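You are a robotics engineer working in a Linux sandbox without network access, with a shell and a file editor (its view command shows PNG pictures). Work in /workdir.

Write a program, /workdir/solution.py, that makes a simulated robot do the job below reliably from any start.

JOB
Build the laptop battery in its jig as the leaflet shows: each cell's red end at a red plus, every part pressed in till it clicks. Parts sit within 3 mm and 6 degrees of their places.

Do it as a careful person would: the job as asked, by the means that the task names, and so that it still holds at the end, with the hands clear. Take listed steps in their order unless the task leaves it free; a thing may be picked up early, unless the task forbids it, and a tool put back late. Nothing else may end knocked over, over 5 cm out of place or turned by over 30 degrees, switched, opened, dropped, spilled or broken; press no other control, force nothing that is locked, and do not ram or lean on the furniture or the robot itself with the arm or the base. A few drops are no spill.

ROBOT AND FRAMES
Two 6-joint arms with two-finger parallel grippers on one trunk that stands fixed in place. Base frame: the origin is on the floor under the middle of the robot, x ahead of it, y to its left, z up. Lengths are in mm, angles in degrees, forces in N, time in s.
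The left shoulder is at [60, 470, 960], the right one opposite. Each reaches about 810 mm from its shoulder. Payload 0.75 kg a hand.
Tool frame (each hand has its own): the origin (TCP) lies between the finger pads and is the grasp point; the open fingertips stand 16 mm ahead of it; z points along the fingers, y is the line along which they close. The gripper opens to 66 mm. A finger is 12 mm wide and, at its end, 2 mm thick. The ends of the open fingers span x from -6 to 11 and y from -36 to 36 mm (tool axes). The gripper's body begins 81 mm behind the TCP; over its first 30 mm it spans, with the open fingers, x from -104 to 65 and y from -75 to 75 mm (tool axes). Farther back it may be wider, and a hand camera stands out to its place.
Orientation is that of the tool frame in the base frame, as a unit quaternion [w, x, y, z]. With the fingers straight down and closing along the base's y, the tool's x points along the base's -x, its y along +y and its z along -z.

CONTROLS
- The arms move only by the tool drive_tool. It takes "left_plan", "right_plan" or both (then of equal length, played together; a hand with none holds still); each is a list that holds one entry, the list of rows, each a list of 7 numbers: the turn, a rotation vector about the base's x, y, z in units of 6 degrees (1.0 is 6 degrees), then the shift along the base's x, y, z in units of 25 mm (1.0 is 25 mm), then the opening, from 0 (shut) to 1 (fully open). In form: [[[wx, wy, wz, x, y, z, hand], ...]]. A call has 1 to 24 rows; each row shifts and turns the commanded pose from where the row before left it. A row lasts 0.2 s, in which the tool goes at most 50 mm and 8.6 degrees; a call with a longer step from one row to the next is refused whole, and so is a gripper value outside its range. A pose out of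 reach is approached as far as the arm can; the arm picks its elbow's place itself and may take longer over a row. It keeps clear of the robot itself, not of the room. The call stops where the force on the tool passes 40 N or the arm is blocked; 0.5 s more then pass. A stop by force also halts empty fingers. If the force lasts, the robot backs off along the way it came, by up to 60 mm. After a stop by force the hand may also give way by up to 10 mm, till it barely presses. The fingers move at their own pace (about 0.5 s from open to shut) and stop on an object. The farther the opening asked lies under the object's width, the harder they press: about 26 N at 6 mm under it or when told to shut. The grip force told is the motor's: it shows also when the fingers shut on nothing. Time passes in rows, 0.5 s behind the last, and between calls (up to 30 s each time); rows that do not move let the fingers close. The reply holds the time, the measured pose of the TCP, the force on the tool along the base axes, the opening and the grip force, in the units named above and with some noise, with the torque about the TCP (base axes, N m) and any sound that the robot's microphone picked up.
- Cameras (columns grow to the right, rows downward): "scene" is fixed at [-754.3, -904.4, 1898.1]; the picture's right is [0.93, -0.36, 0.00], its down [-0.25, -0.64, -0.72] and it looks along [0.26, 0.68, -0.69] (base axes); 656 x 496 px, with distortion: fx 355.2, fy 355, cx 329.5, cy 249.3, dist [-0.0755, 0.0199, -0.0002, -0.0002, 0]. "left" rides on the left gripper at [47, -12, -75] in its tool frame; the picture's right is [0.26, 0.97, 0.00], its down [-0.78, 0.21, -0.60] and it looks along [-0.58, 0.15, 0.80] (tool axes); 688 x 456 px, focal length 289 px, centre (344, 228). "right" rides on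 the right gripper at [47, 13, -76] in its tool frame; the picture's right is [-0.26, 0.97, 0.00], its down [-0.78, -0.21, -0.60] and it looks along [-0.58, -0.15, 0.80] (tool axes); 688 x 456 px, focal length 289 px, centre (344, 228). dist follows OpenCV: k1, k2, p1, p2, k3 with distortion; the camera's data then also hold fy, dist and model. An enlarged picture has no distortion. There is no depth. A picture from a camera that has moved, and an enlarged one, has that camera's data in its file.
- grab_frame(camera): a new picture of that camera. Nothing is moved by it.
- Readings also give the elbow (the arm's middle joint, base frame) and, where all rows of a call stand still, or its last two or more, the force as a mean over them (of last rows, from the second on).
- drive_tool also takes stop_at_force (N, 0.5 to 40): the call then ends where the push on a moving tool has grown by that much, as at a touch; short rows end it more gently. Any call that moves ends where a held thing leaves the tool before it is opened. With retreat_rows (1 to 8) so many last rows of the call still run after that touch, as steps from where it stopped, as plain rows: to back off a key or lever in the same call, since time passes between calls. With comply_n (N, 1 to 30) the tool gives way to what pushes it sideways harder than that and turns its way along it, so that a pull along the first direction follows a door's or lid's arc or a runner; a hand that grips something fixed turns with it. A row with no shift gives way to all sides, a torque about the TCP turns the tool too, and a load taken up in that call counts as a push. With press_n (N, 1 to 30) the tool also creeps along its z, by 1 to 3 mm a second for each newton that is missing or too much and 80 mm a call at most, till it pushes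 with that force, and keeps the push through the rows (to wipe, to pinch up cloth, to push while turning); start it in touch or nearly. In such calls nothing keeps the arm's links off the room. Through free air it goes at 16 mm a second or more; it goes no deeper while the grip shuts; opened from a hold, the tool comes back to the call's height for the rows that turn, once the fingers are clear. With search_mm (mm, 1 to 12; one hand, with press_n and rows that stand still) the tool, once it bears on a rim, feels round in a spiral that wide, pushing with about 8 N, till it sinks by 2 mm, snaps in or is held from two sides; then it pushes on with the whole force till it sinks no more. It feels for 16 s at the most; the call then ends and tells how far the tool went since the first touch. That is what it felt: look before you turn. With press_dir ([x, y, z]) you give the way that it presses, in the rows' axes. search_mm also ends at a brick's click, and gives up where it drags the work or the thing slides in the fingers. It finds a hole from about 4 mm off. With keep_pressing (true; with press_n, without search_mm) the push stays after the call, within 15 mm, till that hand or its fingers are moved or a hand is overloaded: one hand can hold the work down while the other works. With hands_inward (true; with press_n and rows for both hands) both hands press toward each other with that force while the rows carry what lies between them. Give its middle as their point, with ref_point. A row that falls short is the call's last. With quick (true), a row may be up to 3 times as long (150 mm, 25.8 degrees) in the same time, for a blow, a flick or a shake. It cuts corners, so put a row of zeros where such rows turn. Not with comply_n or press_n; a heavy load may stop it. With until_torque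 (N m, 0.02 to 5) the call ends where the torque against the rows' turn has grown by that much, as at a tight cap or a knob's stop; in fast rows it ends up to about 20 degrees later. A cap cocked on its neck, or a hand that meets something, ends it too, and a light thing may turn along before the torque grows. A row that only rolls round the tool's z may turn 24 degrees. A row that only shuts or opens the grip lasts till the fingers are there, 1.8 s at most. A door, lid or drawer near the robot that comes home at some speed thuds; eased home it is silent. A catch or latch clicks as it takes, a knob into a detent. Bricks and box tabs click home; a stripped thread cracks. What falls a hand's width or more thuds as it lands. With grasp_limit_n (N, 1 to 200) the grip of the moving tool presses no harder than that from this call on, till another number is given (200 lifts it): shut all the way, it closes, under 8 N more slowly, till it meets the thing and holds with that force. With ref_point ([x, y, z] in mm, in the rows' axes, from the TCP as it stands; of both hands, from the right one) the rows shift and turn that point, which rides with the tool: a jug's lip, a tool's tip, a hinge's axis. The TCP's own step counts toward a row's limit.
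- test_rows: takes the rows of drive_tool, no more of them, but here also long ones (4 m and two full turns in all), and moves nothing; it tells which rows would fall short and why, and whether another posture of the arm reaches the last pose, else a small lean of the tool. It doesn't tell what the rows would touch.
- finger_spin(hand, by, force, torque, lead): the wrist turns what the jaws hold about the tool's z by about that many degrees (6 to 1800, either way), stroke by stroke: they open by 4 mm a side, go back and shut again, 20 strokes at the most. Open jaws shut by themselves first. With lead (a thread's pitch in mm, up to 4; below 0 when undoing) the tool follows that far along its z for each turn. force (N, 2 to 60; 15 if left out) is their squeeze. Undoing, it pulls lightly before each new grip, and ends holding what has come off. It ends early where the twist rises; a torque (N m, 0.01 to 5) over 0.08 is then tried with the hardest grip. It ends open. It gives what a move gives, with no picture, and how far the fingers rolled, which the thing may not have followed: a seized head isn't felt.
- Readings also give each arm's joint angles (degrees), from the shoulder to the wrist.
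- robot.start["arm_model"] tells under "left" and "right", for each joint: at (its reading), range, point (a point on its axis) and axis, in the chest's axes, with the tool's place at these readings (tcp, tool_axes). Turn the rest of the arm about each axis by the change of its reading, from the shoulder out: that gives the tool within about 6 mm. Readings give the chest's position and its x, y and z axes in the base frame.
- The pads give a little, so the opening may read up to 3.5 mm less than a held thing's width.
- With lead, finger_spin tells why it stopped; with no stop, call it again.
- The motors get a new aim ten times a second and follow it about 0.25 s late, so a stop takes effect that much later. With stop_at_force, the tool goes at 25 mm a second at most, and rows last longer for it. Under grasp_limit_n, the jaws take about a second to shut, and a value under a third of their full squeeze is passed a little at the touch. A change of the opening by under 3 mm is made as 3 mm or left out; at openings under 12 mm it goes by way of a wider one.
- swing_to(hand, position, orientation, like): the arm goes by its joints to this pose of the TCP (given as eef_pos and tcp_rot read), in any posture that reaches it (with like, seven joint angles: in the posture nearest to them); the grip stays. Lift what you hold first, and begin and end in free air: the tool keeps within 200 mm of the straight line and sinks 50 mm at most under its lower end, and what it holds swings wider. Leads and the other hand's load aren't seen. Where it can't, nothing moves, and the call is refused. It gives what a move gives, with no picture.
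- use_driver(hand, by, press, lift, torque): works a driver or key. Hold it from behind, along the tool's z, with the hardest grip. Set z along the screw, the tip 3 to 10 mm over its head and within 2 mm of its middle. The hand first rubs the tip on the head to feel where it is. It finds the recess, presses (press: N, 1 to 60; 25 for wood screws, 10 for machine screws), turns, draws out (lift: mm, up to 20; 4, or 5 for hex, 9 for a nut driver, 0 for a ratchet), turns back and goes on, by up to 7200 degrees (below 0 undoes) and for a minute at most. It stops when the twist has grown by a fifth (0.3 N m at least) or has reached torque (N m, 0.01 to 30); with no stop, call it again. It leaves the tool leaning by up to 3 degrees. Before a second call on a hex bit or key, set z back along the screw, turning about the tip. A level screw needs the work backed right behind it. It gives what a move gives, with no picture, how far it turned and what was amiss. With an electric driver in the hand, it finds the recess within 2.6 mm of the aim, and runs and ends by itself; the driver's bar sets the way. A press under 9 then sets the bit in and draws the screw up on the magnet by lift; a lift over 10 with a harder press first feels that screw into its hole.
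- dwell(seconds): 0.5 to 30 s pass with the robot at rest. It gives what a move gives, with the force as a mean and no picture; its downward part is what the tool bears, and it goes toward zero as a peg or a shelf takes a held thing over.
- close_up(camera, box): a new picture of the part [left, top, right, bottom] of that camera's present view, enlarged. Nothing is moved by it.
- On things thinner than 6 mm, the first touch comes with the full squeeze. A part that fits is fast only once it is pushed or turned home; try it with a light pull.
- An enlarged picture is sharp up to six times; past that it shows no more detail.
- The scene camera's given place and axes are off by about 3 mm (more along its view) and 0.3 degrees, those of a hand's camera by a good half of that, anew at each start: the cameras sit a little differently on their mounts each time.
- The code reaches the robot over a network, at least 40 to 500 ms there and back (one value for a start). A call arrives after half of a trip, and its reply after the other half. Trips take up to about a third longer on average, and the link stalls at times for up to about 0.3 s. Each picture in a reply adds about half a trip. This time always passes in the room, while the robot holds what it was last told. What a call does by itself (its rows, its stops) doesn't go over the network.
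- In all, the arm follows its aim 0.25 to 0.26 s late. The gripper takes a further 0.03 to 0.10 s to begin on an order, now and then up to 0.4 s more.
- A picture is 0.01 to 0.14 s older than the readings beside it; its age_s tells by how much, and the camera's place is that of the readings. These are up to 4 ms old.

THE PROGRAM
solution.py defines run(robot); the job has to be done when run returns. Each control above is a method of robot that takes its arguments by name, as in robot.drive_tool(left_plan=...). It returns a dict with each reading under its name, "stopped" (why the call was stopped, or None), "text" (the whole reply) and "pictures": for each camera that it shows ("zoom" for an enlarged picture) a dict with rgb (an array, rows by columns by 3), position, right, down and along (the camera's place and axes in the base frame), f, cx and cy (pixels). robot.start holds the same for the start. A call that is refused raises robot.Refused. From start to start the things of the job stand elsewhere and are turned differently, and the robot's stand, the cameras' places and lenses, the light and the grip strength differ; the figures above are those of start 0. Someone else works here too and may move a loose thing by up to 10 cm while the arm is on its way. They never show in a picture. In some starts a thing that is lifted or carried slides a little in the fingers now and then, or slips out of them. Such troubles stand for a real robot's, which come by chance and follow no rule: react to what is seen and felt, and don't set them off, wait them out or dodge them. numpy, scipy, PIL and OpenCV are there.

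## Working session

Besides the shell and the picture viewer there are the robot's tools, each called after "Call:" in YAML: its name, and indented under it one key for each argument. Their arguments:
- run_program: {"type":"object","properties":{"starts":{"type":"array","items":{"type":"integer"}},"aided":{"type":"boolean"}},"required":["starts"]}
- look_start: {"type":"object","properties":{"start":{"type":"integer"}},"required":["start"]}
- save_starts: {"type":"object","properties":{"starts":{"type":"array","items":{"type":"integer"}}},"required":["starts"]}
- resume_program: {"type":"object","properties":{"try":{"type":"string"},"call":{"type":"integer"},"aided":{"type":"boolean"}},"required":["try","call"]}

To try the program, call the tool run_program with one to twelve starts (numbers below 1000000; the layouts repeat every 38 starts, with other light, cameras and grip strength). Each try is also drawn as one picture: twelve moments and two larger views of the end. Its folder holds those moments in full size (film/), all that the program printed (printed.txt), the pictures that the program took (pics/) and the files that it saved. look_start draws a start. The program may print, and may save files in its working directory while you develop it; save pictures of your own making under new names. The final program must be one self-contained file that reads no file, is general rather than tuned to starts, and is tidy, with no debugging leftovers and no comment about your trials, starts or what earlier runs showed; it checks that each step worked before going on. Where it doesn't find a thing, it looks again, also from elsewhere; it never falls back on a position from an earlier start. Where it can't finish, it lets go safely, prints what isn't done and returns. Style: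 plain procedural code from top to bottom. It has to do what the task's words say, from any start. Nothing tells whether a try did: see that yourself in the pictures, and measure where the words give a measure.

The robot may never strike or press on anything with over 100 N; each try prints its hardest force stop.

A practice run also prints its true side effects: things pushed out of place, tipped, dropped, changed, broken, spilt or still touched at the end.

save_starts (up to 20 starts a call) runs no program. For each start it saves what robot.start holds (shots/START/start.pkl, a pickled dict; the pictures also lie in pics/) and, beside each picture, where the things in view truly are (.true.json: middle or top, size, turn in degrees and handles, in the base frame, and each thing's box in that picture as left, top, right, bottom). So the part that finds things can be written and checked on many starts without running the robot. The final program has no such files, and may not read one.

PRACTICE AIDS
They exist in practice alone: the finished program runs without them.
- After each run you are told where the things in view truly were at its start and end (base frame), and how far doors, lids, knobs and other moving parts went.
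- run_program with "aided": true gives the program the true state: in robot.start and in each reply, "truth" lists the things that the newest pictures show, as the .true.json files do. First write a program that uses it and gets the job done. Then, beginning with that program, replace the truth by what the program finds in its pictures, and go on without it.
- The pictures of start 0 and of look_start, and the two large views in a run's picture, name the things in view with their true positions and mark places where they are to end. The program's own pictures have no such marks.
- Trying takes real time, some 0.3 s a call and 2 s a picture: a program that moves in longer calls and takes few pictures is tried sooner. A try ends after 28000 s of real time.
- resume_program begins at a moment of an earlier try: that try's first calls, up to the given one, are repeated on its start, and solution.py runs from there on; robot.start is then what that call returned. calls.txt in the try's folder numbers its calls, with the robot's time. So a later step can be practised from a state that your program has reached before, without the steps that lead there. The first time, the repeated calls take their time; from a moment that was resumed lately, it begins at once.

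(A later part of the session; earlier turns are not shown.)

```bash
cd /workdir && ls && wc -l src/*.py && cat src/a_geometry.py src/b_arm.py src/c_models.py
```

```text
ba0.py
ba1.pkl
ba1.py
ba2.pkl
ba2.py
ba3.pkl
ba3.py
build.sh
cams0.pkl
col.py
dev.py
ed.py
fing.py
fing2.py
fing3.pkl
fing3.py
fing4.pkl
fing4.py
fric.pkl
geo.py
inst.pkl
kin.py
lay.py
lib.py
mdl.py
mont.py
pics
plot.py
pm.py
pm2.py
pm3.py
runs
shots
sm.sh
solution.py
src
src_bak1
src_bak2
start0
t1.py
t10.py
t11.py
t12.py
t13.py
t14.py
t15.py
t16.py
t17.py
t18.py
t19.py
t2.py
t20.py
t21.py
t22.py
t23.py
t3.py
t4.py
t5.py
t6.py
t7.py
t8.py
t9.py
x1.py
x2.py
x3.py
x4.py
x5.py
x6.py
xc.py
xe.py
  176 src/a_geometry.py
  237 src/b_arm.py
  138 src/c_models.py
  153 src/d_vision.py
  257 src/e_look.py
  319 src/f_find.py
  213 src/g_plan.py
  286 src/h_handle.py
   73 src/i_main.py
 1852 total
import re

import cv2
import numpy as np
from scipy.spatial.transform import Rotation

UP = np.array([0.0, 0.0, 1.0])


# ---------------------------------------------------------------- poses

def turn(v):
    return Rotation.from_rotvec(v).as_matrix()


def turn_of(R):
    return Rotation.from_matrix(R).as_rotvec()


def euler(axes, degrees):
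    return Rotation.from_euler(axes, degrees, degrees=True).as_matrix()


def frame(R=np.eye(3), p=(0, 0, 0)):
    T = np.zeros(np.broadcast_shapes(np.shape(R)[:-2], np.shape(p)[:-1]) + (4, 4))
    T[..., :3, :3], T[..., :3, 3], T[..., 3, 3] = R, p, 1
    return T


def inv(T):
    return np.linalg.inv(T)


def apply(T, X):
    """The points X moved by the pose T, or by each of several poses."""
    X = np.asarray(X, float)
    return X @ np.swapaxes(T[..., :3, :3], -1, -2) + (T[..., None, :3, 3] if X.ndim > 1 else T[..., :3, 3])


def pose_of(d):
    """The pose given by six numbers: a rotation vector and a shift."""
    return frame(turn(d[..., :3]), d[..., 3:])


def numbers_of(T):
    return np.concatenate([turn_of(T[..., :3, :3]), T[..., :3, 3]], -1)


def shifted(T, by):
    return frame(p=by) @ T


def backed(T, mm):
    return T @ frame(p=-mm * UP)


def gap(A, B):
    """How far two poses lie apart, in mm and in degrees."""
    d = numbers_of(inv(A) @ B)
    return np.linalg.norm(d[..., 3:], axis=-1), np.degrees(np.linalg.norm(d[..., :3], axis=-1))


def between(A, B, shares):
    d = np.outer(shares, numbers_of(inv(A) @ B))
    return A @ pose_of(d)


def unit(v):
    return v / np.maximum(np.linalg.norm(v, axis=-1, keepdims=True), 1e-9)


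def doubt(degrees, mm):
    """The covariance of a pose that may be off by about so much about and along each axis."""
    return np.diag(np.r_[np.radians(np.broadcast_to(degrees, 3)), np.broadcast_to(mm, 3)] ** 2)


# ---------------------------------------------------------------- solids

def loft(a, b, drawn=True):
    """A convex solid between two rings of points: its bounding planes and its edges with their two faces."""
    a, b = np.array(a, float), np.array(b, float)
    a2, b2 = np.roll(a, -1, 0), np.roll(b, -1, 0)
    middle = (a.mean(0) + b.mean(0)) / 2
    normals = unit(np.vstack([np.cross(b2 - a, b - a2), np.cross(a, a2).sum(0), np.cross(b, b2).sum(0)]))
    on = np.vstack([(a + b + a2 + b2) / 4, a.mean(0), b.mean(0)])
    normals *= np.sign(((on - middle) * normals).sum(1))[:, None]
    side, caps = normals[:-2], [np.tile(n, (len(a), 1)) for n in normals[-2:]]
    edges = np.vstack([np.stack([a, a2, side, caps[0]], 1), np.stack([b, b2, side, caps[1]], 1),
                       np.stack([a, b, side, np.roll(side, 1, 0)], 1)])
    return {"planes": np.c_[normals, (normals * on).sum(1)], "edges": edges if drawn else edges[:0],
            "corners": np.vstack([a, b])}


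def ring(outline, axis, level):
    return np.insert(np.array(outline, float), axis, level, axis=1)


def prism(outline, axis, low, high, drawn=True):
    return loft(ring(outline, axis, low), ring(outline, axis, high), drawn)


def rectangle(x, y):
    return [(x[0], y[0]), (x[1], y[0]), (x[1], y[1]), (x[0], y[1])]


def circle(r, n=20, centre=(0, 0)):
    t = np.arange(n) * 2 * np.pi / n
    return np.c_[np.cos(t), np.sin(t)] * r + centre


def box(x, y, z, drawn=True):
    return prism(rectangle(x, y), 2, *z, drawn)


def decal(outline, axis, level, facing=1):
    """A flat printed shape: edges that hide nothing."""
    a = ring(outline, axis, level)
    n = np.tile(np.eye(3)[axis] * facing, (len(a), 1))
    return {"planes": None, "edges": np.stack([a, np.roll(a, -1, 0), n, n], 1), "corners": a}


def moved(solids, T):
    out = []
    for s in solids:
        e = s["edges"] @ T[:3, :3].T
        e[:, :2] += T[:3, 3]
        planes = s["planes"]
        if planes is not None:
            n = planes[:, :3] @ T[:3, :3].T
            planes = np.c_[n, planes[:, 3] + n @ T[:3, 3]]
        out.append({"planes": planes, "edges": e, "corners": apply(T, s["corners"])})
    return out


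def hidden(X, eye, solids, grow=-0.05):
    """Which of the points X are hidden from the eye by the solids."""
    out = np.zeros(len(X), bool)
    d = X - eye
    for s in solids:
        if s["planes"] is None:
            continue
        n = s["planes"][:, :3]
        room = s["planes"][:, 3] + grow - n @ eye
        speed = d @ n.T
        t = room / np.where(np.abs(speed) < 1e-9, 1e-9, speed)
        enter = np.where(speed < 0, t, 0).max(1)
        leave = np.where(speed >= 0, t, 1).min(1)
        out |= np.maximum(enter, 0) < np.minimum(leave, 1)
    return out


def clearance(X, solids, most=12.0):
    """For each point about how far it lies outside the solids; below zero if inside one."""
    flat = X.reshape(-1, 3)
    out = np.full(len(flat), float(most))
    low, high = flat.min(0, initial=np.inf), flat.max(0, initial=-np.inf)
    for s in solids:
        a, b = s["corners"].min(0) - most, s["corners"].max(0) + most
        if s["planes"] is None or (a > high).any() or (b < low).any():
            continue
        near = np.flatnonzero((flat[:, 2] < b[2]) & (flat[:, 1] > a[1]) & (flat[:, 1] < b[1])
                              & (flat[:, 0] > a[0]) & (flat[:, 0] < b[0]))
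        out[near] = np.minimum(out[near], (flat[near] @ s["planes"][:, :3].T - s["planes"][:, 3]).max(1))
    return out.reshape(X.shape[:-1])


def skin(solids, step):
    """Points about a step apart on the edges and the side faces of the solids."""
    points = []
    for s in solids:
        a, b = np.split(s["corners"], 2)
        for p, q, r, t in zip(a, np.roll(a, -1, 0), b, np.roll(b, -1, 0)):
            for u in np.linspace(0, 1, 2 + int(np.linalg.norm(r - p) / step)):
                start, end = p + u * (r - p), q + u * (t - q)
                points.append(np.linspace(start, end, 1 + int(np.linalg.norm(end - start) / step), endpoint=False))
    return np.vstack(points)


# ---------------------------------------------------------------- arms
# All work is done in the jig's frame: origin on the board under the middle of the shell, x toward the
# connector's pocket, z up. Each arm learns from its pictures where its readings put it in that frame.

GIVE = np.array([0.3, 0.16, 0.15, 0.55, 0.55, 0.55])      # degrees a joint yields for each N m
STICK = np.array([0.31, 0.8, 0.42, 0.13, 0.08, 0.3])      # degrees a joint stays behind its aim
RUN_UP = np.array([0.3, 0.3, 0.5, 0.6, 0.5, 0.8])         # degrees a joint needs to get going
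WEIGHT = np.array([6.3, 3.8, 1.0])                        # N m of upper arm, forearm and hand when level
JOINT_ERROR = np.array([1.5, 0.8, 1.0, 2.8, 1.8, 3.2])    # degrees a joint may truly be off its reading
DRIFT = doubt(0.1, 0.3)                                   # what those errors leave unexplained
WIDEST = 66.0
TIP = 15.9                                                # how far the fingertips stand ahead of the TCP
TIPS = np.array([3.5, 0, TIP])                            # their middle in the tool's frame


def new_arm(start, hand):
    model = start["arm_model"][hand]
    points = np.array(model["point"] + [model["tcp"]])[[1, 3, 5, 7]] + start["chest position"]
    spans = np.diff(points, axis=0)
    lengths = np.linalg.norm(spans, axis=1)
    mirror = model["axis"][0][2]
    heading = np.radians(model["at"][0] * mirror)
    slant = np.degrees(np.arctan2(spans[0] @ (np.cos(heading), np.sin(heading), 0), spans[0, 2]))
    limits = np.delete(np.array(model["range"]), 2, axis=0)
    low, high = limits[:, 0] + 8, limits[:, 1] - 8
    low[2:5], high[1], high[3] = (26, -135, 14), limits[1, 1] - 2.5, 135
    errors = np.zeros((18, 18))
    errors[:6, :6], errors[6:12, 6:12], errors[12:, 12:] = doubt((0.6, 0.6, 8), (60, 60, 6)), np.diag(JOINT_ERROR ** 2), DRIFT
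    arm = {"hand": hand, "shoulder": points[0], "lengths": lengths, "bend": slant - model["at"][1],
           "signs": np.array([mirror, 1, 1, mirror, 1, mirror]), "low": low, "high": high,
           "play": np.zeros(6), "opening": WIDEST, "base": frame(p=(-420, 0, -748)),
           "errors": np.zeros(18), "doubt": errors, "holds": None, "clicks": 0}
    take_readings(arm, start)
    arm["seen_at"] = arm["q"]
    return arm


def link_axes(arm, q):
    """The directions of upper arm, forearm and tool, and the tool's rotation, for joint angles in degrees."""
    upper = euler("ZY", np.stack([q[..., 0], q[..., 1] + arm["bend"]], -1))
    fore = euler("ZY", np.stack([q[..., 0], q[..., 1] + q[..., 2]], -1))
    tool = fore @ euler("ZYZ", q[..., 3:])
    return np.stack([upper[..., 2], fore[..., 2], tool[..., 2]], -2), tool


def forward(arm, q):
    axes, R = link_axes(arm, q)
    return frame(R, arm["shoulder"] + arm["lengths"] @ axes)


def backward(arm, T):
    """The joint angles for tool poses; a pose that is too far away gives a straight elbow."""
    upper, fore, tool = arm["lengths"]
    x, y, z = np.moveaxis(T[..., :3, 3] - tool * T[..., :3, 2] - arm["shoulder"], -1, 0)
    fold = np.arccos(np.clip((x * x + y * y + z * z - upper ** 2 - fore ** 2) / (2 * upper * fore), -1, 1))
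    slant = np.arctan2(np.hypot(x, y), z) - np.arctan2(fore * np.sin(fold), upper + fore * np.cos(fold))
    heading = np.arctan2(y, x)
    W = np.swapaxes(euler("ZY", np.degrees(np.stack([heading, slant + fold], -1))), -1, -2) @ T[..., :3, :3]
    q = np.stack([heading, slant, fold, np.arctan2(W[..., 1, 2], W[..., 0, 2]),
                  np.arccos(np.clip(W[..., 2, 2], -1, 1)), np.arctan2(W[..., 2, 1], -W[..., 2, 0])], -1)
    return np.degrees(q) + np.array([0, -1, 1, 0, 0, 0]) * arm["bend"]


def jacobian(arm, q):
    """Turn (rad) and shift (mm) of the tool along the base's axes for a degree of each joint."""
    T, moves = forward(arm, q), forward(arm, q + 0.01 * np.eye(6))
    return np.c_[turn_of(moves[:, :3, :3] @ T[:3, :3].T), moves[:, :3, 3] - T[:3, 3]].T / 0.01


def sag(arm, q):
    """How far each joint hangs from its aim under the arm's weight."""
    energy = link_axes(arm, q + np.vstack([np.zeros(6), 0.01 * np.eye(6)]))[0][..., 2] @ WEIGHT
    return -GIVE * np.degrees(energy[1:] - energy[0]) / 0.01


def take_readings(arm, reply):
    """Note the opening and the joint angles, sharpened by the more finely given pose of the tool."""
    hand = arm["hand"]
    q = np.delete(np.array(reply[hand + "_joint angles"]), 2) * arm["signs"]
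    read = frame(Rotation.from_quat(np.roll(reply[hand + "_tcp_rot"], -1)).as_matrix(), reply[hand + "_eef_pos"])
    T = forward(arm, q)
    miss = np.r_[turn_of(read[:3, :3] @ T[:3, :3].T), read[:3, 3] - T[:3, 3]]
    weights = np.r_[[1200] * 3, [12] * 3]
    J = jacobian(arm, q) * weights[:, None]
    arm["q"] = q + np.linalg.solve(J.T @ J + 600 * np.eye(6), J.T @ (miss * weights))
    arm["width"], arm["grip"] = reply[hand + "_width"], reply[hand + "_grip_force"]
    arm["force"] = np.array(reply.get(hand + "_mean force", reply[hand + "_contact_force"]))


def base_pose(arm):
    return pose_of(arm["errors"][:6]) @ arm["base"]


def tool_pose(arm, q=None, errors=None):
    """Where the tool truly is in the jig's frame."""
    q = arm["q"] if q is None else q
    e = arm["errors"] if errors is None else errors
    return pose_of(e[..., :6]) @ arm["base"] @ forward(arm, q + e[..., 6:12]) @ pose_of(e[..., 12:])


def joints_for(arm, T):
    """The readings at which the tool truly stands at T."""
    e = arm["errors"]
    return backward(arm, inv(base_pose(arm)) @ T @ inv(pose_of(e[12:]))) - e[6:12]


def reach_to(arm, point):
    return np.linalg.norm((apply(base_pose(arm), arm["shoulder"]) - point)[:2])


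def strain(arm, q):
    """How awkward postures are: nothing well within the joints' ranges, infinite outside them."""
    room = np.minimum(q - arm["low"], arm["high"] - q)
    return np.where((room > 0).all(-1), (np.clip(1 - room / (22, 12, 22, 22, 22, 22), 0, 1) ** 2).sum(-1), np.inf)


def carry(arm):
    if arm["holds"]:
        arm["holds"]["T"] = tool_pose(arm) @ arm["grasp"]


def listen(arm, reply):
    """Count the clicks that were heard."""
    arm["clicks"] += len(re.findall(r"snap|click", " ".join(re.findall(r"heard.*", reply["text"]))))


def clicks_heard(arms):
    return sum(arm["clicks"] for arm in arms)


def take_replies(arm, replies):
    """Note the readings and the sounds. Tells why the move was stopped, if it was."""
    for each in (arm["other"], arm):
        take_readings(each, replies[-1])
        carry(each)
    for reply in replies:
        listen(arm, reply)
    trace("replies", arm, replies)
    return replies[-1]["stopped"]


def drive(robot, arm, aims, **options):
    """Lead the motors' aims through these joint angles and wait for the arm to come to rest."""
    poses = forward(arm, np.array(aims))
    steps = np.c_[np.degrees(turn_of(poses[1:, :3, :3] @ np.swapaxes(poses[:-1, :3, :3], 1, 2))),
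                  np.diff(poses[:, :3, 3], axis=0)]
    rows = []
    for step in steps:
        pieces = 1 + int(max(np.linalg.norm(step[:3]) / 8.4, np.linalg.norm(step[3:]) / 48))
        rows += [step / pieces / (6, 6, 6, 25, 25, 25)] * pieces
    rows = [[*map(float, row), arm["opening"] / WIDEST] for row in rows + [np.zeros(6)] * 3]
    replies = []
    while rows and not (replies and replies[-1]["stopped"]):
        replies.append(robot.drive_tool(**{arm["hand"] + "_plan": [rows[:24]]}, **options))
        rows = rows[24:]
    return take_replies(arm, replies)


def follow(robot, arm, path, **options):
    """Take the joints along a path, aiming ahead of them by their sag and their friction."""
    before, play = arm["q"], arm["play"]
    aims = [before - sag(arm, before) + play]
    for q, step in zip(path, np.diff([before, *path], axis=0)):
        play = np.clip(play + STICK * step / 0.05, -STICK, STICK)
        aims.append(q - sag(arm, q) + play)
    stopped = drive(robot, arm, aims, **options)
    slack = np.clip(aims[-1] + sag(arm, arm["q"]) - arm["q"], -STICK, STICK)
    dragged = (np.abs(arm["q"] - before) > 0.06) & (np.abs(play) > 0.99 * STICK)
    arm["play"] = np.where(dragged, play, slack)
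    if stopped:
        arm["play"] = sag(arm, arm["q"])
    return stopped


def line(arm, start, goal, mm=30.0):
    """The joint path that takes the tool straight from one pose to another, so many mm a row."""
    far, turned = gap(start, goal)
    rows = 1 + int(max(far / mm, turned * 4 / mm))
    return joints_for(arm, between(start, goal, np.arange(1, rows + 1) / rows))


def move(robot, arm, goal, mm=20.0, **options):
    return follow(robot, arm, line(arm, tool_pose(arm), goal, mm), **options)


def swing(robot, arm, q, play):
    """Set the motors' aims outright, which is finer than rows are, to lie beyond the joint angles q by play."""
    before, aim = arm["q"] - sag(arm, arm["q"]) + arm["play"], q - sag(arm, q) + play
    T = forward(arm, aim)
    try:
        reply = robot.swing_to(hand=arm["hand"], position=T[:3, 3].tolist(),
                               orientation=np.roll(Rotation.from_matrix(T[:3, :3]).as_quat(), 1).tolist(),
                               like=np.insert(aim * arm["signs"], 2, 0).tolist())
        stopped = take_replies(arm, [reply])
    except robot.Refused:
        trace("refused", arm, aim)
        stopped = drive(robot, arm, [before, aim])
    arm["play"] = sag(arm, arm["q"]) + (0 if stopped else aim - arm["q"])
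    return stopped


def rest(robot, arm):
    """Let the joints creep to a standstill."""
    take_replies(arm, [robot.dwell(seconds=0.5)])


def settle(robot, arm, goal, onward, within, size=20.0):
    """Rehearse the last stretch until the tool stops at goal, heading for onward. Tells the play to go on with."""
    q, way = joints_for(arm, goal), onward[:3, 3] - goal[:3, 3]
    step, way = (joints_for(arm, onward) - q) * 9 / np.linalg.norm(way), unit(way)
    sides, trim = np.where(step < 0, -1, 1), np.zeros(6)
    via = q - sides * np.maximum(np.abs(step), RUN_UP)
    for gain in (0.8, 0.5, 0.4, 0.3):
        swing(robot, arm, via, trim - sides * STICK)
        swing(robot, arm, q, trim + sides * STICK)
        rest(robot, arm)
        miss = numbers_of(inv(frame(p=goal[:3, 3])) @ tool_pose(arm) @ frame(goal[:3, :3].T))
        trace("settle", miss)
        if np.linalg.norm(np.r_[miss[:3] * size, miss[3:] - 0.6 * (miss[3:] @ way) * way]) < within:
            break
        trim = trim + gain * np.clip(q - arm["q"], -0.8, 0.8)
    return trim + sides * STICK


def pushing(arm, q, force):
    """The play beyond the joint angles q at which the fingertips push straight down with this force."""
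    down = -force * UP
    wrench = np.r_[np.cross(forward(arm, q)[:3, :3] @ TIPS, down), down]
    return GIVE * np.degrees(jacobian(arm, q).T @ wrench) / 1000


def set_fingers(robot, arm, opening):
    arm["opening"] = float(np.clip(opening, 0, WIDEST))
    rows = [[0, 0, 0, 0, 0, 0, arm["opening"] / WIDEST]] * 4
    return take_replies(arm, [robot.drive_tool(**{arm["hand"] + "_plan": [rows]})])


# ---------------------------------------------------------------- the jig, the parts and the hand

def shell_solids():
    solids = [box((-28, 28), (-117, 117), (-1, 3), False), box((28, 31), (-15.9, 15.9), (0, 8)),
              prism([(28, 0), (25, 0), (25, 11), (26, 12), (28, 12)], 1, -104.8, 104.8),
              prism([(46, 0), (42.8, 0), (42.8, 8), (44, 9), (46, 9)], 1, -15.9, 15.9)]
    a, b = 6.0, 1.7
    plus = np.array([(a, b), (b, b), (b, a), (-b, a), (-b, b), (-a, b),
                     (-a, -b), (-b, -b), (-b, -a), (b, -a), (b, -b), (a, -b)])
    for x, y, _ in PLUSES:
        solids += [decal(plus + (x, y), 2, 3), decal(rectangle((x - b, x + b), (y + 44 - a, y + 44 + a)), 2, 3)]
    for y in ((-104.8, -37.9), (-33.1, 33.1), (37.9, 104.8)):
        solids.append(prism([(-28, 0), (-25, 0), (-25, 11), (-26, 12), (-28, 12)], 1, *y))
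        solids += [prism([(x, 3), (x + 3, 3), (x + 3, 11), (x + 2, 12), (x + 1, 12), (x, 11)], 1, *y) for x in (-6, 16)]
    for s in (-1, 1):
        solids += [box((-28, 28), (s * 104.8, s * 117), (0, 12)), box((19, 25), (s * 60.4, s * 64), (3, 11)),
                   prism([(s * 19, 0), (s * 15.9, 0), (s * 15.9, 8), (s * 17, 9), (s * 19, 9)], 0, 28, 46),
                   prism(circle(2.7, 16, (0, s * 111)), 2, 12, 17)]
    return solids


def fixture_solids():
    """The board with the jig's corner blocks, the cells' cradles and the holders."""
    solids = [box((-105, 194.5), (-319.7, 319.7), (-8, 0))]
    for s in (-1, 1):
        solids += [box((-56, -24), (y + s * 2.4, y + s * 10.4), (0, 5.5)) for y in (-175, -225)]
        solids.append(box((45 + s * 2.9, 45 + s * 10.9), (-267, -183), (0, 5.5)))
        for t in (-1, 1):
            solids += [box((t * 10, t * 37), (s * 118.5, s * 127), (0, 8)),
                       box((t * 29.6, t * 37), (s * 95, s * 118.5), (0, 8))]
            solids += [box((x + s * 7.1, x + s * 11.9), (y + t * 20, y + t * 28), (0, 2.8))
                       for x in (-50, 0, 50) for y in (180, 270)]
    return solids


def finger_solids(width):
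    """The two fingers in the tool's frame, with only those edges that stand out against the background."""
    solids = []
    for s in (-1, 1):
        tip = ring(rectangle((-1.5, 8.6), (width / 2, width / 2 + 1)), 2, TIP)
        root = ring(rectangle((-24.1, 22), (width / 2 + 6, width / 2 + 28.2)), 2, -49.5)
        wedge = loft(tip * (1, s, 1), root * (1, s, 1))
        wedge["edges"] = wedge["edges"][[0, 1, 2, 8, 10]]
        y = s * (width / 2 + 6), s * (width / 2 + 24)
        solids += [wedge, prism(circle(10.5, 10, (18.3, -52.5)), 1, *y, False), box((-26, 26), y, (-81, -49.5), False)]
    return solids


PLUSES = np.array([(x, y - 22, 3) for x in (-15.5, 6.5) for y in (-71, 0, 71)])
SHELL, FIXTURES = shell_solids(), fixture_solids()
OUTLINE = [box((-28, 28), (-117, 117), (-1, 12), False), box((28, 46), (-19, 19), (-1, 9), False)]
TABLE = [box((-700, 700), (-900, 900), (-60, -8), False)]
BODY = [box((-28, 28), (-75, 75), (-120, -81), False), box((28, 66), (-28, 28), (-110, -69), False),
        box((-106, -28), (-40, 40), (-160, -88), False), box((-42, 42), (-42, 42), (-240, -120), False)]
STAND = [box((-250, 145), (-640, 640), (790, 885), False), box((0, 135), (400, 540), (880, 1010), False),
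         box((0, 135), (-540, -400), (880, 1010), False), box((700, 900), (-900, 900), (700, 1060), False)]

GREEN, RED, ORANGE, BLUE, LIGHT, DARK, GROUND, OTHER, COVERED = range(9)


def dots(colour, xs, ys, zs, normal):
    """Points of one colour on a face, each with the face's normal."""
    return [(x, y, z, *normal, colour) for x in xs for y in ys for z in zs]


def halo(x, y, z):
    """Points just outside a box of these half sizes, where the ground should show."""
    along = np.linspace(-0.8, 0.8, 4) * y
    return [dot for s in (-1, 1) for dot in (dots(GROUND, [s * (x + 6)], along, [0], (s, 0, 0))
                                             + dots(GROUND, [0], along, [s * (z + 6)], (0, 0, s))
                                             + dots(GROUND, [-x / 2, x / 2], [s * (y + 7)], [0], (0, s, 0)))]


def part_kinds():
    """Each part in its own frame, long along y: its shape, its colours, and the print that tells its way round.

    A grip is: closing axis, middle and half sizes of what is pinched, places along y, depths of the fingertips.
    "same" lists the turns that leave a part as it is. "rim" is the height over its seat at which it is free of
    the shell and all that is in it, "drop" the greatest height from which it should be let go, and "proud" the
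    height at which it rests until it is pressed. A part that fits closely lengthwise goes in with one end lower
    than the other by "tuck"."""
    round_, half_turn = circle(9, 24), euler("Z", [[0], [180]])
    cell = {"solids": [prism(round_, 1, -32.3, -22.4), prism(round_, 1, -22.4, 32.3)], "half": (9, 32.5, 9),
            "paint": [dot for x, z in round_[::2] for colour, ys in ((RED, (-30, -25)), (GREEN, (-19, -4, 12, 29)))
                      for dot in dots(colour, [x], ys, [z], (x / 9, 0, z / 9))],
            "key": GREEN, "rolls": (0,), "same": euler("Y", np.arange(0, 360, 15)[:, None]), "rim": 18, "drop": 7, "tuck": 8,
            "grips": [(0, (0, 0, 0), (9, 30, 2.5), (-20, -13, -6, 0, 6, 13, 20), (-2, -0.5, 1, 2.5, 4))]}
    plate = {"solids": [prism([(-2, -9), (2, -9), (2, 5.5), (1.2, 9.2), (-1.2, 9.2), (-2, 5.5)], 1, -20.1, 20.1)],
             "half": (2, 22, 9), "paint": dots(ORANGE, [0], range(-18, 19, 6), [9], UP), "key": ORANGE,
             "rolls": (0, 90), "same": half_turn, "rim": 18, "drop": 4,
             "grips": [(0, (0, 0, -1), (2, 20, 8), (-10, -5, 0, 5, 10), (-8, -6, -4, -2.5, 0, 3)),
                       (1, (0, 0, 0), (2, 21, 9), (0,), (-2, -0.5, 1)),
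                       (2, (0, 0, 0), (2, 20, 9), (-10, 0, 10), (-2, -0.5, 1))]}
    controller = {"solids": [box((-0.8, 0.8), (-60, 60), (-9, 9))]
                  + [box((-2.2, 2.2), (y - 6, y + 6), (-7, 7)) for y in (-32, 0, 32)], "half": (2.5, 60, 9),
                  "paint": [], "key": BLUE, "rolls": (90, 0), "same": half_turn, "rim": 9, "drop": 4,
                  "print": ((-0.8, 44.3, 2), (0, 3.2, 0), (0, 0, 3.2), (-1, 0, 0)), "flip": euler("X", 180), "tuck": 12,
                  "grips": [(2, (0, 0, 0), (1.5, 60, 9), range(-48, 49, 12), (-2.2, -1.2, -0.2, 0.8, 1.6, 2.2, 4))]
                  + [(0, (0, y, 0), (2.5, 6, 7), (-3, 0, 3), (-6, -4.5, -3, -1.5, 1, 4)) for y in (-32, 0, 32)]}
    connector = {"solids": [box((-5.4, 5.4), (-15.4, 15.4), (-8.4, 8.4))], "half": (5.5, 15.5, 8.5), "paint": [],
                 "key": LIGHT, "rolls": (90, 0), "same": half_turn,
                 "print": ((0, 0, 8.5), (0, 11, 0), (3, 0, 0), UP), "flip": euler("Y", 180), "rim": 18, "drop": 2,
                 "grips": [(axis, (0, 0, 0), (5.5, 15.5, 8.5), (0,) if axis == 1 else (-9, 0, 9), np.arange(-6, 5, 1.5))
                           for axis in range(3)]}
    lid = {"solids": [box((-27.9, 27.9), (-116.9, 116.9), (-6.5, 6.5)), decal(rectangle((-22, 22), (-75, 75)), 2, 6.5)],
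           "half": (28, 117, 6.5), "key": DARK, "rolls": (0, 180),
           "paint": dots(DARK, (-22, 0, 22), (-110, -83, 83, 110), [6.5], UP)
           + dots(LIGHT, (-18, 18), (-68, -40, -15, 10), [6.5], UP) + dots(LIGHT, [0], (-15, 71), [6.5], UP)
           + dots(DARK, (-22, 22), range(-110, 111, 22), [-6.5], -UP),
           "print": ((-15.5, 45, 6.5), (0, 22, 0), (2.5, 0, 0), UP), "flip": euler("Z", 180), "rim": 10, "drop": 3,
           "proud": 2,
           "grips": [(0, (0, 0, 0), (28, 117, 6.5), range(-60, 61, 15), (-1, 1, 3, 4.5))]}
    for s in (-1, 1):
        plate["solids"] += [box((-2, 2), (s * 20.1, s * 22), (-9, -0.8)),
                            decal(rectangle((-16.2, 16.2), (-7, 5.2)), 0, s * 2, s)]
        plate["paint"] += (dots(ORANGE, [s * 2], range(-18, 19, 6), [7.2], (s, 0, 0))
                           + dots(ORANGE, [s * 2], (-19, 19), (-3, 2), (s, 0, 0)))
        controller["paint"] += (dots(BLUE, [0], range(-50, 51, 20), [s * 9], (0, 0, s))
                                + dots(BLUE, [s * 0.8], (-56, -46, -21, -11, 11, 21, 46, 56), (-6, 6), (s, 0, 0))
                                + dots(DARK, [s * 2.2], (-35, -29, -3, 3, 29, 35), (-3, 3), (s, 0, 0)))
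        connector["paint"] += (dots(LIGHT, [s * 5.5], (-12, -4, 4, 12), (-5.5, 0, 5.5), (s, 0, 0))
                               + dots(LIGHT, (-2.5, 2.5), (-13.8, -7, 0, 7, 13.8), [s * 8.5], (0, 0, s)))
    kinds = {"cell": cell, "plate": plate, "controller": controller, "connector": connector, "lid": lid}
    for kind in kinds.values():
        kind["paint"] = np.array(kind["paint"] + halo(*kind["half"]), float)
        kind["half"] = np.array(kind["half"], float)
        kind["same"] = frame(kind.get("same", [np.eye(3)]))
    return kinds


KINDS = part_kinds()
STEPS = ([("controller", frame(p=(22, 0, 12))), ("connector", frame(p=(37, 0, 11.5)))]
         + [("plate", frame(euler("Z", 90), (-4.5, y, 12))) for y in (-35.5, 35.5)]
         + [("cell", frame(p=(x, y, 12))) for x in (6.5, -15.5) for y in (-71, 0, 71)]
         + [("lid", frame(p=(0, 0, 18.5)))])
COUNTS = {"lid": 1, "cell": 6, "plate": 2, "controller": 1, "connector": 1}
```

```bash
cd /workdir && cat src/d_vision.py src/e_look.py
```

```text
# ---------------------------------------------------------------- fitting models to pictures

def project(view, X):
    d = apply(inv(view["T"]), X)
    return view["c"] + view["f"] * d[..., :2] / np.maximum(d[..., 2:], 1e-3)


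def rays(view, uv):
    uv = (np.asarray(uv, float) - view["c"]) / view["f"]
    return np.concatenate([uv, np.ones(uv.shape[:-1] + (1,))], -1) @ view["T"][:3, :3].T


def on_level(view, uv, z):
    d, eye = rays(view, uv), view["T"][:3, 3]
    return eye + d * ((z - eye[2]) / np.minimum(d[..., 2], -1e-3))[..., None]


def visible(view, X, solids=()):
    """Which points lie in the picture, hidden neither by the solids nor by what covers the view."""
    uv, eye = project(view, X), view["T"][:3, 3]
    ok = (uv > 3).all(1) & (uv < 2 * view["c"] - 4).all(1) & ((X - eye) @ view["T"][:3, 2] > 20)
    ok[ok] = ~hidden(X[ok], eye, view["covers"], 0.3)
    ok[ok] = ~hidden(X[ok], eye, solids)
    return ok


def edge_points(solids, view, step):
    """Points along the edges of the solids that the view shows, with their directions."""
    e = np.vstack([s["edges"] for s in solids])
    eye = view["T"][:3, 3]
    to_eye = unit(eye - e[:, :2].mean(1))
    f1, f2 = (e[:, 2] * to_eye).sum(1), (e[:, 3] * to_eye).sum(1)
    bend = (e[:, 2] * e[:, 3]).sum(1)
    e = e[np.where((bend > 0.9) & (bend < 0.99999), f1 * f2 < 0, np.maximum(f1, f2) > 0.03)]
    span = e[:, 1] - e[:, 0]
    length, along = np.linalg.norm(span, axis=1), unit(span)
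    foot = e[:, 0] + along * np.clip(((eye - e[:, 0]) * along).sum(1), 0, length)[:, None]
    count = np.clip(np.round(length * view["f"] / np.linalg.norm(foot - eye, axis=1) / step), 1, 80).astype(int)
    which = np.repeat(np.arange(len(e)), count)
    share = (np.arange(count.sum()) - (np.cumsum(count) - count)[which] + 0.5) / count[which]
    X = e[which, 0] + span[which] * share[:, None]
    ok = visible(view, X, solids)
    return X[ok], along[which[ok]]


def edge_normals(view, X, along):
    uv = project(view, X)
    t = unit(project(view, X + 0.1 * along) - uv)
    return uv, np.c_[-t[:, 1], t[:, 0]]


def edge_distances(view):
    """For six directions, each pixel's distance from the nearest edge that runs that way."""
    if "distances" not in view["kept"]:
        smooth = cv2.GaussianBlur(view["tone"], (0, 0), 0.6)
        gx, gy = cv2.Sobel(smooth, -1, 1, 0), cv2.Sobel(smooth, -1, 0, 1)
        channel = (gx ** 2 + gy ** 2).argmax(2)[..., None]
        gx, gy = (np.take_along_axis(g, channel, 2)[..., 0] * 25 for g in (gx, gy))
        edges = cv2.Canny(gx.astype(np.int16), gy.astype(np.int16), 30, 55, L2gradient=True) > 0
        angle = np.arctan2(gy, gx)
        masks = [edges & (np.abs(np.sin(angle - k * np.pi / 6)) < 0.42) for k in range(6)]
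        view["kept"]["distances"] = np.stack([cv2.distanceTransform((~m).astype(np.uint8), cv2.DIST_L2, 3)
                                              for m in masks]).clip(0, 99).astype(np.float16)
    return view["kept"]["distances"]


def edge_candidates(view, uv, normal, reach, most=4):
    """For each point the offsets along its normal of the strongest colour steps, and how strong they are."""
    offsets = np.arange(-reach - 2, reach + 3)
    tangent = np.c_[normal[:, 1], -normal[:, 0]]
    profile = 0
    for aside in (-2, -1, 0, 1, 2):
        at = ((uv + aside * tangent)[:, None] + normal[:, None] * offsets[:, None]).astype(np.float32)
        profile = profile + cv2.remap(view["tone"], at, None, cv2.INTER_LINEAR, borderMode=cv2.BORDER_REPLICATE) / 5
    g = np.linalg.norm(profile[:, 2:] - profile[:, :-2], axis=2)
    before, here, after = g[:, :-2], g[:, 1:-1], g[:, 2:]
    peak = np.where((here >= before) & (here > after), here, 0)
    best = np.argsort(-peak, 1)[:, :most]
    fine = 0.5 * (before - after) / np.minimum(before - 2 * here + after, -1e-6)
    strength = np.take_along_axis(peak, best, 1) ** 2
    return best - reach + np.clip(np.take_along_axis(fine, best, 1), -0.5, 0.5), strength / (strength + 1.0)


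def scatter_search(solids, views, cov, tries):
    """Of many small moves drawn at random, the one that lays the solids' edges best on the pictures' edges."""
    rng = np.random.default_rng(0)
    spread = np.linalg.cholesky(cov).T
    parents, sets = np.zeros((1, 6)), []

    def pixels(view, X, d):
        P = apply((inv(view["T"]) @ pose_of(d)), X).astype(np.float32)
        return P[..., :2] * (np.float32(view["f"]) / np.maximum(P[..., 2:], 1)) + view["c"].astype(np.float32)

    for view in views:
        X, along = edge_points(solids, view, 6.0)
        pick = rng.permutation(len(X))[:300 // len(views)]
        if len(pick) > 8:
            normal = edge_normals(view, X[pick], along[pick])[1]
            way = np.round(np.arctan2(normal[:, 1], normal[:, 0]) * 6 / np.pi).astype(int) % 6
            sway = np.linalg.norm(pixels(view, X[pick], spread) - pixels(view, X[pick], parents), axis=0).mean()
            sets.append((view, X[pick], way, edge_distances(view), sway))
    for share in (1.0, 0.4, 0.18, 0.08) if sets else ():
        draws = parents[rng.integers(len(parents), size=tries)] + rng.normal(size=(tries, 6)) * share
        draws[:len(parents)] = parents
        score = -0.004 * (draws ** 2).sum(1)
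        for view, X, way, distance, sway in sets:
            uv = np.round(pixels(view, X, draws @ spread)).astype(np.int32)
            h, w = distance.shape[1:]
            inside = (uv >= 0).all(2) & (uv[..., 0] < w) & (uv[..., 1] < h)
            miss = distance[way, uv[..., 1].clip(0, h - 1), uv[..., 0].clip(0, w - 1)].astype(np.float32)
            width = max(1.2, 0.3 * share * sway)
            score += np.where(inside, 1 / (1 + (miss / width) ** 2), 0.2).mean(1) / len(sets)
        parents = draws[np.argsort(-score)[:max(3, int(40 * share))]]
    return parents[0] @ spread


def seen_in(view, T):
    """The same view, told in the frame T."""
    back = inv(T)
    return {**view, "T": back @ view["T"], "covers": moved(view["covers"], back)}


def fit(solids, views, T, cov, tries=800):
    """Fit a model's pose to the pictures, starting from T, which is in doubt by cov in the model's own frame.

    Tells the pose, its covariance, the share of the visible edges that were found and how many points were tried."""
    views = [seen_in(view, T) for view in views]
    d = scatter_search(solids, views, cov, tries) if tries else np.zeros(6)
    prior = np.linalg.inv(cov)
    share, seen, A = 0.0, 0, prior
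    for reach, widths in ((7, (3, 2.5, 2)), (5, (2, 1.5, 1.2)), (3, (1.2, 1, 0.9, 0.9))):
        placed, rows = moved(solids, pose_of(d)), []
        for view in views:
            X, along = edge_points(placed, view, 5.0)
            if len(X):
                uv, normal = edge_normals(view, X, along)
                G = np.stack([((project(view, X + 0.01 * e) - uv) * normal).sum(1) / 0.01 for e in np.eye(3)], 1)
                rows.append((np.c_[np.cross(X - d[3:], G), G], *edge_candidates(view, uv, normal, reach)))
        if not rows:
            break
        J, offset, strength = (np.vstack(part) for part in zip(*rows))
        step = np.zeros(6)
        for width in widths:
            weight = strength * np.exp(-0.5 * ((offset - (J @ step)[:, None]) / width) ** 2)
            weight /= weight.sum(1, keepdims=True) + 0.1
            A = 0.15 * (J.T * weight.sum(1)) @ J + prior
            step = np.linalg.solve(A, 0.15 * J.T @ (weight * offset).sum(1) - prior @ d)
        d = np.r_[turn_of(turn(step[:3]) @ turn(d[:3])), d[3:] + step[3:]]
        close = np.abs(offset - (J @ step)[:, None]) < 1.2
        share, seen = float(((strength * close).max(1) > 0.15).mean()), len(J)
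    return {"T": T @ pose_of(d), "cov": np.linalg.inv(A), "share": share, "seen": seen, "surprise": d @ prior @ d}


# ---------------------------------------------------------------- getting about

DOWN = euler("Y", 180)


def placed(parts):
    return [solid for part in parts for solid in moved(KINDS[part["kind"]]["solids"], part["T"])]


def load_solids(arm):
    """What the hand holds, in the tool's frame."""
    return moved(KINDS[arm["holds"]["kind"]]["solids"], arm["grasp"]) if arm["holds"] else []


def link_solids(arm, q):
    """The upper arm and the forearm."""
    T = base_pose(arm)
    axes = link_axes(arm, q + arm["errors"][6:12])[0][:2]
    joints = arm["shoulder"] + np.cumsum(np.vstack([np.zeros(3), axes * arm["lengths"][:2, None]]), 0)
    side = unit(np.cross(*axes))
    rings = [circle(55, 4) @ (side, np.cross(side, axis)) for axis in axes]
    return moved([loft(a + r, b + r, False) for a, b, r in zip(joints, joints[1:], rings)], T)


def arm_solids(arm):
    return moved(finger_solids(arm["width"]) + BODY, tool_pose(arm)) + link_solids(arm, arm["q"])


def lying(arm):
    """The parts whose places are known and that are in no hand."""
    return [part for part in arm["parts"] if part is not arm["holds"] and part is not arm["other"]["holds"]]


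def scenery(arm, but=None):
    stand = moved(STAND, base_pose(arm))
    return TABLE + FIXTURES + SHELL + stand + placed(part for part in lying(arm) if part is not but)


def surroundings(arm):
    """All that the hand must keep clear of."""
    other = arm["other"]
    return scenery(arm) + arm_solids(other) + moved(load_solids(other), tool_pose(other))


def hand_points(arm):
    return np.vstack([skin(finger_solids(arm["width"]) + load_solids(arm), 9), skin(BODY, 24)])


def travel(robot, arm, goal):
    """Go through free air to the joint angles goal, by a raised or drawn-back way if the direct one is not clear.

    Tells whether the hand got there."""
    points, around, ends = hand_points(arm), surroundings(arm), np.array([arm["q"], goal])
    end_poses = tool_pose(arm, ends)
    end_room = clearance(apply(end_poses, points), around, 25).min(1)
    best = None
    for back, lift in [(back, lift) for back in (0, 70, 140) for lift in (0, 3, 6, 10, 15, 22, 30)]:
        drawn = np.clip(joints_for(arm, backed(end_poses, back)), arm["low"], arm["high"]) if back else ends
        corners = np.vstack([ends[0], drawn[0], drawn - (0, lift, 0, 0, 0, 0), drawn[1], goal])
        path = np.vstack([np.linspace(a, b, 2 + int(np.abs(b - a) @ (9, 9, 8, 4, 4, 4) / 36))[1:]
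                          for a, b in zip(corners, corners[1:]) if np.any(a != b)] or [goal])
        poses = tool_pose(arm, path)
        room = clearance(apply(poses, points), around, 25).min(1)
        from_ends = np.linalg.norm(poses[:, None, :3, 3] - end_poses[:, :3, 3], axis=2)
        lack = (np.minimum((end_room - 1 + 0.15 * from_ends).min(1), 22) - room).max()
        if best is None or lack < best[0]:
            best = lack, room.min(), path
        if lack <= 0:
            break
    trace("travel", arm, best, end_room, back, lift)
    if best[1] < min(end_room[0] - 2, end_room[1] - 2, 6):
        return False
    follow(robot, arm, best[2])
    return gap(tool_pose(arm), end_poses[1])[0] < 15


def park(robot, arm):
    side = np.sign(arm["shoulder"][1])
    goal = backward(arm, frame(DOWN, arm["shoulder"] + (260, 20 * side, 20)))
    if np.abs(arm["q"] - goal)[:3].max() > 6:
        goal[5] = arm["q"][5].clip(-90, 90)
        travel(robot, arm, goal)


# ---------------------------------------------------------------- looking

def camera_pose(arm, q=None, errors=None):
    return tool_pose(arm, q, errors) @ arm["mount"]


def view_of(picture, T, covers):
    tone = cv2.GaussianBlur(np.sqrt(picture["rgb"].astype(np.float32) + 8), (0, 0), 0.6)
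    return {"rgb": picture["rgb"], "tone": tone, "f": picture["f"], "c": np.array([picture["cx"], picture["cy"]]),
            "T": T, "covers": covers, "kept": {}}


def measure_mount(arm, picture):
    """Find from the fingers in a picture how the camera truly sits on the hand."""
    u, _, v = np.linalg.svd(np.array([picture["right"], picture["down"], picture["along"]]).T)
    given = inv(forward(arm, arm["q"])) @ frame(u @ v, picture["position"])
    fingers = moved(finger_solids(arm["width"]), inv(given))
    found = fit(fingers, [view_of(picture, np.eye(4), [])], np.eye(4), doubt(0.15, 1.8))
    trace("mount", arm, found)
    if found["share"] >= arm.get("mount_share", 0):
        arm["mount"], arm["mount_share"] = given @ inv(found["T"]), found["share"]
    arm["lens"] = {"f": picture["f"], "c": np.array([picture["cx"], picture["cy"]])}


def take_view(robot, arm):
    """A new picture from the hand's camera, placed where the arm believes the camera to be."""
    reply = robot.grab_frame(camera=arm["hand"])
    listen(arm, reply)
    keep = np.exp(-np.abs(arm["q"] - arm["seen_at"]).sum() / 50)
    fading = np.r_[np.ones(12), np.full(6, keep)]
    arm["errors"], arm["doubt"] = arm["errors"] * fading, arm["doubt"] * np.outer(fading, fading)
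    arm["doubt"][12:, 12:] += (1.02 - keep ** 2) * DRIFT
    arm["seen_at"] = arm["q"]
    return placed_view(arm, view_of(reply["pictures"][arm["hand"]], None, []))


def placed_view(arm, view):
    own = moved(finger_solids(arm["width"]), tool_pose(arm))
    return {**view, "T": camera_pose(arm), "covers": own + arm_solids(arm["other"]), "q": arm["q"]}


def sway(arm):
    """How each of the arm's errors moves the scene before its camera."""
    others = camera_pose(arm, errors=arm["errors"] + 1e-4 * np.eye(18))
    return numbers_of(camera_pose(arm) @ inv(others)).T / 1e-4


def learn(arm, found):
    """Correct the arm's errors by where a picture shows the jig."""
    truly = inv(found["T"]) @ camera_pose(arm)
    before, P = arm["errors"], arm["doubt"]
    for _ in range(3):
        H = sway(arm)
        C = H @ P @ H.T
        K = P @ H.T @ np.linalg.inv(C)
        arm["errors"] = before + K @ (numbers_of(camera_pose(arm) @ inv(truly)) + H @ (arm["errors"] - before))
    arm["doubt"] = P - K @ (C - found["cov"]) @ K.T


def look(robot, arm):
    """Take a picture and sharpen the arm's knowledge of its place by the jig and the board in it."""
    view = take_view(robot, arm)
    H = sway(arm)
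    cov = H @ arm["doubt"] @ H.T
    covered = {**view, "covers": view["covers"] + placed(arm["parts"])}
    found = fit(SHELL + FIXTURES, [covered], np.eye(4), cov, 800 if cov[3:, 3:].trace() > 4 else 0)
    trace("look", arm, view, found)
    if found["seen"] > 40 and found["share"] > 0.5 and found["surprise"] < 45:
        learn(arm, found)
    carry(arm)
    return placed_view(arm, view)


def find_jig(arm, view):
    """The first fix, from the six red pluses in the shell. Tells whether it was found."""
    r, g, b = np.moveaxis(view["rgb"].astype(float), 2, 0)
    _, _, stats, centres = cv2.connectedComponentsWithStats(((r > 1.6 * g + 10) & (r > 1.6 * b + 10)).astype(np.uint8))
    spots = on_level(view, centres[(stats[:, 4] > 5) & (stats[:, 4] < 400)], 3)
    guesses = {}
    for a in spots:
        for c in spots:
            d = c - a
            if abs(np.linalg.norm(d) - 71) < 11 and d[1] > abs(d[0]):
                R = euler("Z", np.degrees(np.arctan2(-d[0], d[1])))
                for plus in PLUSES:
                    T = frame(R, a - R @ plus)
                    miss = np.linalg.norm(apply(T, PLUSES)[:, None] - spots, axis=2).min(1)
                    guesses[tuple(np.round(T[:2, 3] / 12))] = (np.clip(1 - miss / 12, 0, 1).sum(), T)
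    best = sorted((guess for guess in guesses.values() if guess[0] > 2.5), key=lambda guess: -guess[0])[:3]
    fits = [fit(SHELL + FIXTURES, [view], T, doubt((3, 3, 1.5), (2, 3, 9)), 2500) for _, T in best]
    found = max(fits, key=lambda f: f["share"], default=None)
    trace("jig", arm, view, found)
    if not found or found["share"] < 0.55 or found["seen"] < 200:
        return False
    learn(arm, found)
    return True


def look_pose(arm, points, distances, avoid=(), face=UP, leans=(0, 18, 36)):
    """Joint angles near the present ones from which the camera sees these points well, or None.

    The line of sight keeps away from those of the views in avoid, and shows a face with this normal or its back."""
    points = np.array(points, float).reshape(-1, 3)
    middle = points.mean(0)
    ways = [(way, lean) for lean in leans for way in range(0, 360 if lean else 1, 45)]
    tilts = turn(np.array([np.radians(lean) * euler("Z", way)[0] for way, lean in ways]))
    R = (tilts[:, None] @ euler("Z", np.arange(0, 360, 20)[:, None]) @ DOWN).reshape(-1, 3, 3)
    eye = {**arm["lens"], "T": arm["mount"]}
    aims = unit(rays(eye, eye["c"] * [(1, 0.3), (1, 0.5)]))
    T = np.concatenate([frame(R, middle - R @ (arm["mount"][:3, 3] + far * aim)) for far in distances for aim in aims])
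    q = joints_for(arm, T)
    sight = unit(middle - apply(T, arm["mount"][:3, 3]))
    cost = strain(arm, q) + np.abs(q - arm["q"]) @ (1, 1, 1, 0.6, 0.6, 0.5) / 200 + 2 * (1 + sight[:, 2])
    cost += np.repeat(np.arange(len(distances)), 2 * len(R)) * 0.4 + 12 * np.clip(0.52 - np.abs(sight @ face), 0, 1)
    for view in avoid:
        apart = np.degrees(np.arccos(np.clip(sight @ unit(middle - view["T"][:3, 3]), -1, 1)))
        cost += 3 * np.clip(1 - apart / 32, 0, 1)
    T, q, cost = (a[np.isfinite(cost)] for a in (T, q, cost))
    if not len(q):
        return None
    eye["covers"] = finger_solids(arm["width"]) + load_solids(arm)
    rough = (points[None] + np.vstack([np.eye(3)[:2], -np.eye(3)[:2]])[:, None] * 7).reshape(-1, 3)
    cost += 6 * (1 - visible(eye, apply(inv(T), rough).reshape(-1, 3)).reshape(len(T), -1).mean(1))
    hand, around, other = hand_points(arm), surroundings(arm), arm_solids(arm["other"])
    for i in np.argsort(cost)[:150]:
        blocked = hidden(points, apply(T[i], arm["mount"][:3, 3]), other).mean()
        if blocked < 0.3 and clearance(apply(T[i], hand), around, 20).min() > 16:
            return q[i]
    return None


def look_at(robot, arm, points, distances, avoid=(), face=UP):
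    """A view of these points by this arm, or None if it cannot get one."""
    park(robot, arm["other"])
    q = look_pose(arm, points, distances, avoid, face)
    if q is None:
        return None
    if arm["opening"] < WIDEST:
        set_fingers(robot, arm, WIDEST)
    return look(robot, arm) if travel(robot, arm, q) else None


def look_from_nearer(robot, arms, points, distances, avoid=(), face=UP):
    """A view of these points by the nearer arm, else by the other one."""
    for arm in sorted(arms, key=lambda arm: reach_to(arm, np.mean(points, 0))):
        view = look_at(robot, arm, points, distances, avoid, face)
        if view:
            return view
    return None


def get_bearings(robot, arm):
    """Find the jig, and learn the arm's errors from views of it from several sides. Tells whether it was found."""
    park(robot, arm["other"])
    for x, y in ((0, 0), (0, 110), (0, -110), (60, 0), (-60, 0), (60, 150), (60, -150), (-60, 150), (-60, -150)):
        q = look_pose(arm, PLUSES + (x, y, 0), (300, 260), leans=(0, 15))
        if q is not None and travel(robot, arm, q):
            measure_mount(arm, robot.grab_frame(camera=arm["hand"])["pictures"][arm["hand"]])
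            if find_jig(arm, take_view(robot, arm)):
                break
    else:
        return False
    if arm["other"]["doubt"][3, 3] > 1000:
        arm["other"]["errors"][:6] = arm["errors"][:6]
    views = []
    for y, far in ((0, 230), (60, 180), (-60, 180), (0, 190)):
        view = look_at(robot, arm, PLUSES * (1, 0.5, 1) + (0, y, 0), (far, far + 50), views[-2:])
        if view:
            views.append(view)
            note_parts(arm, views)
    return True
```

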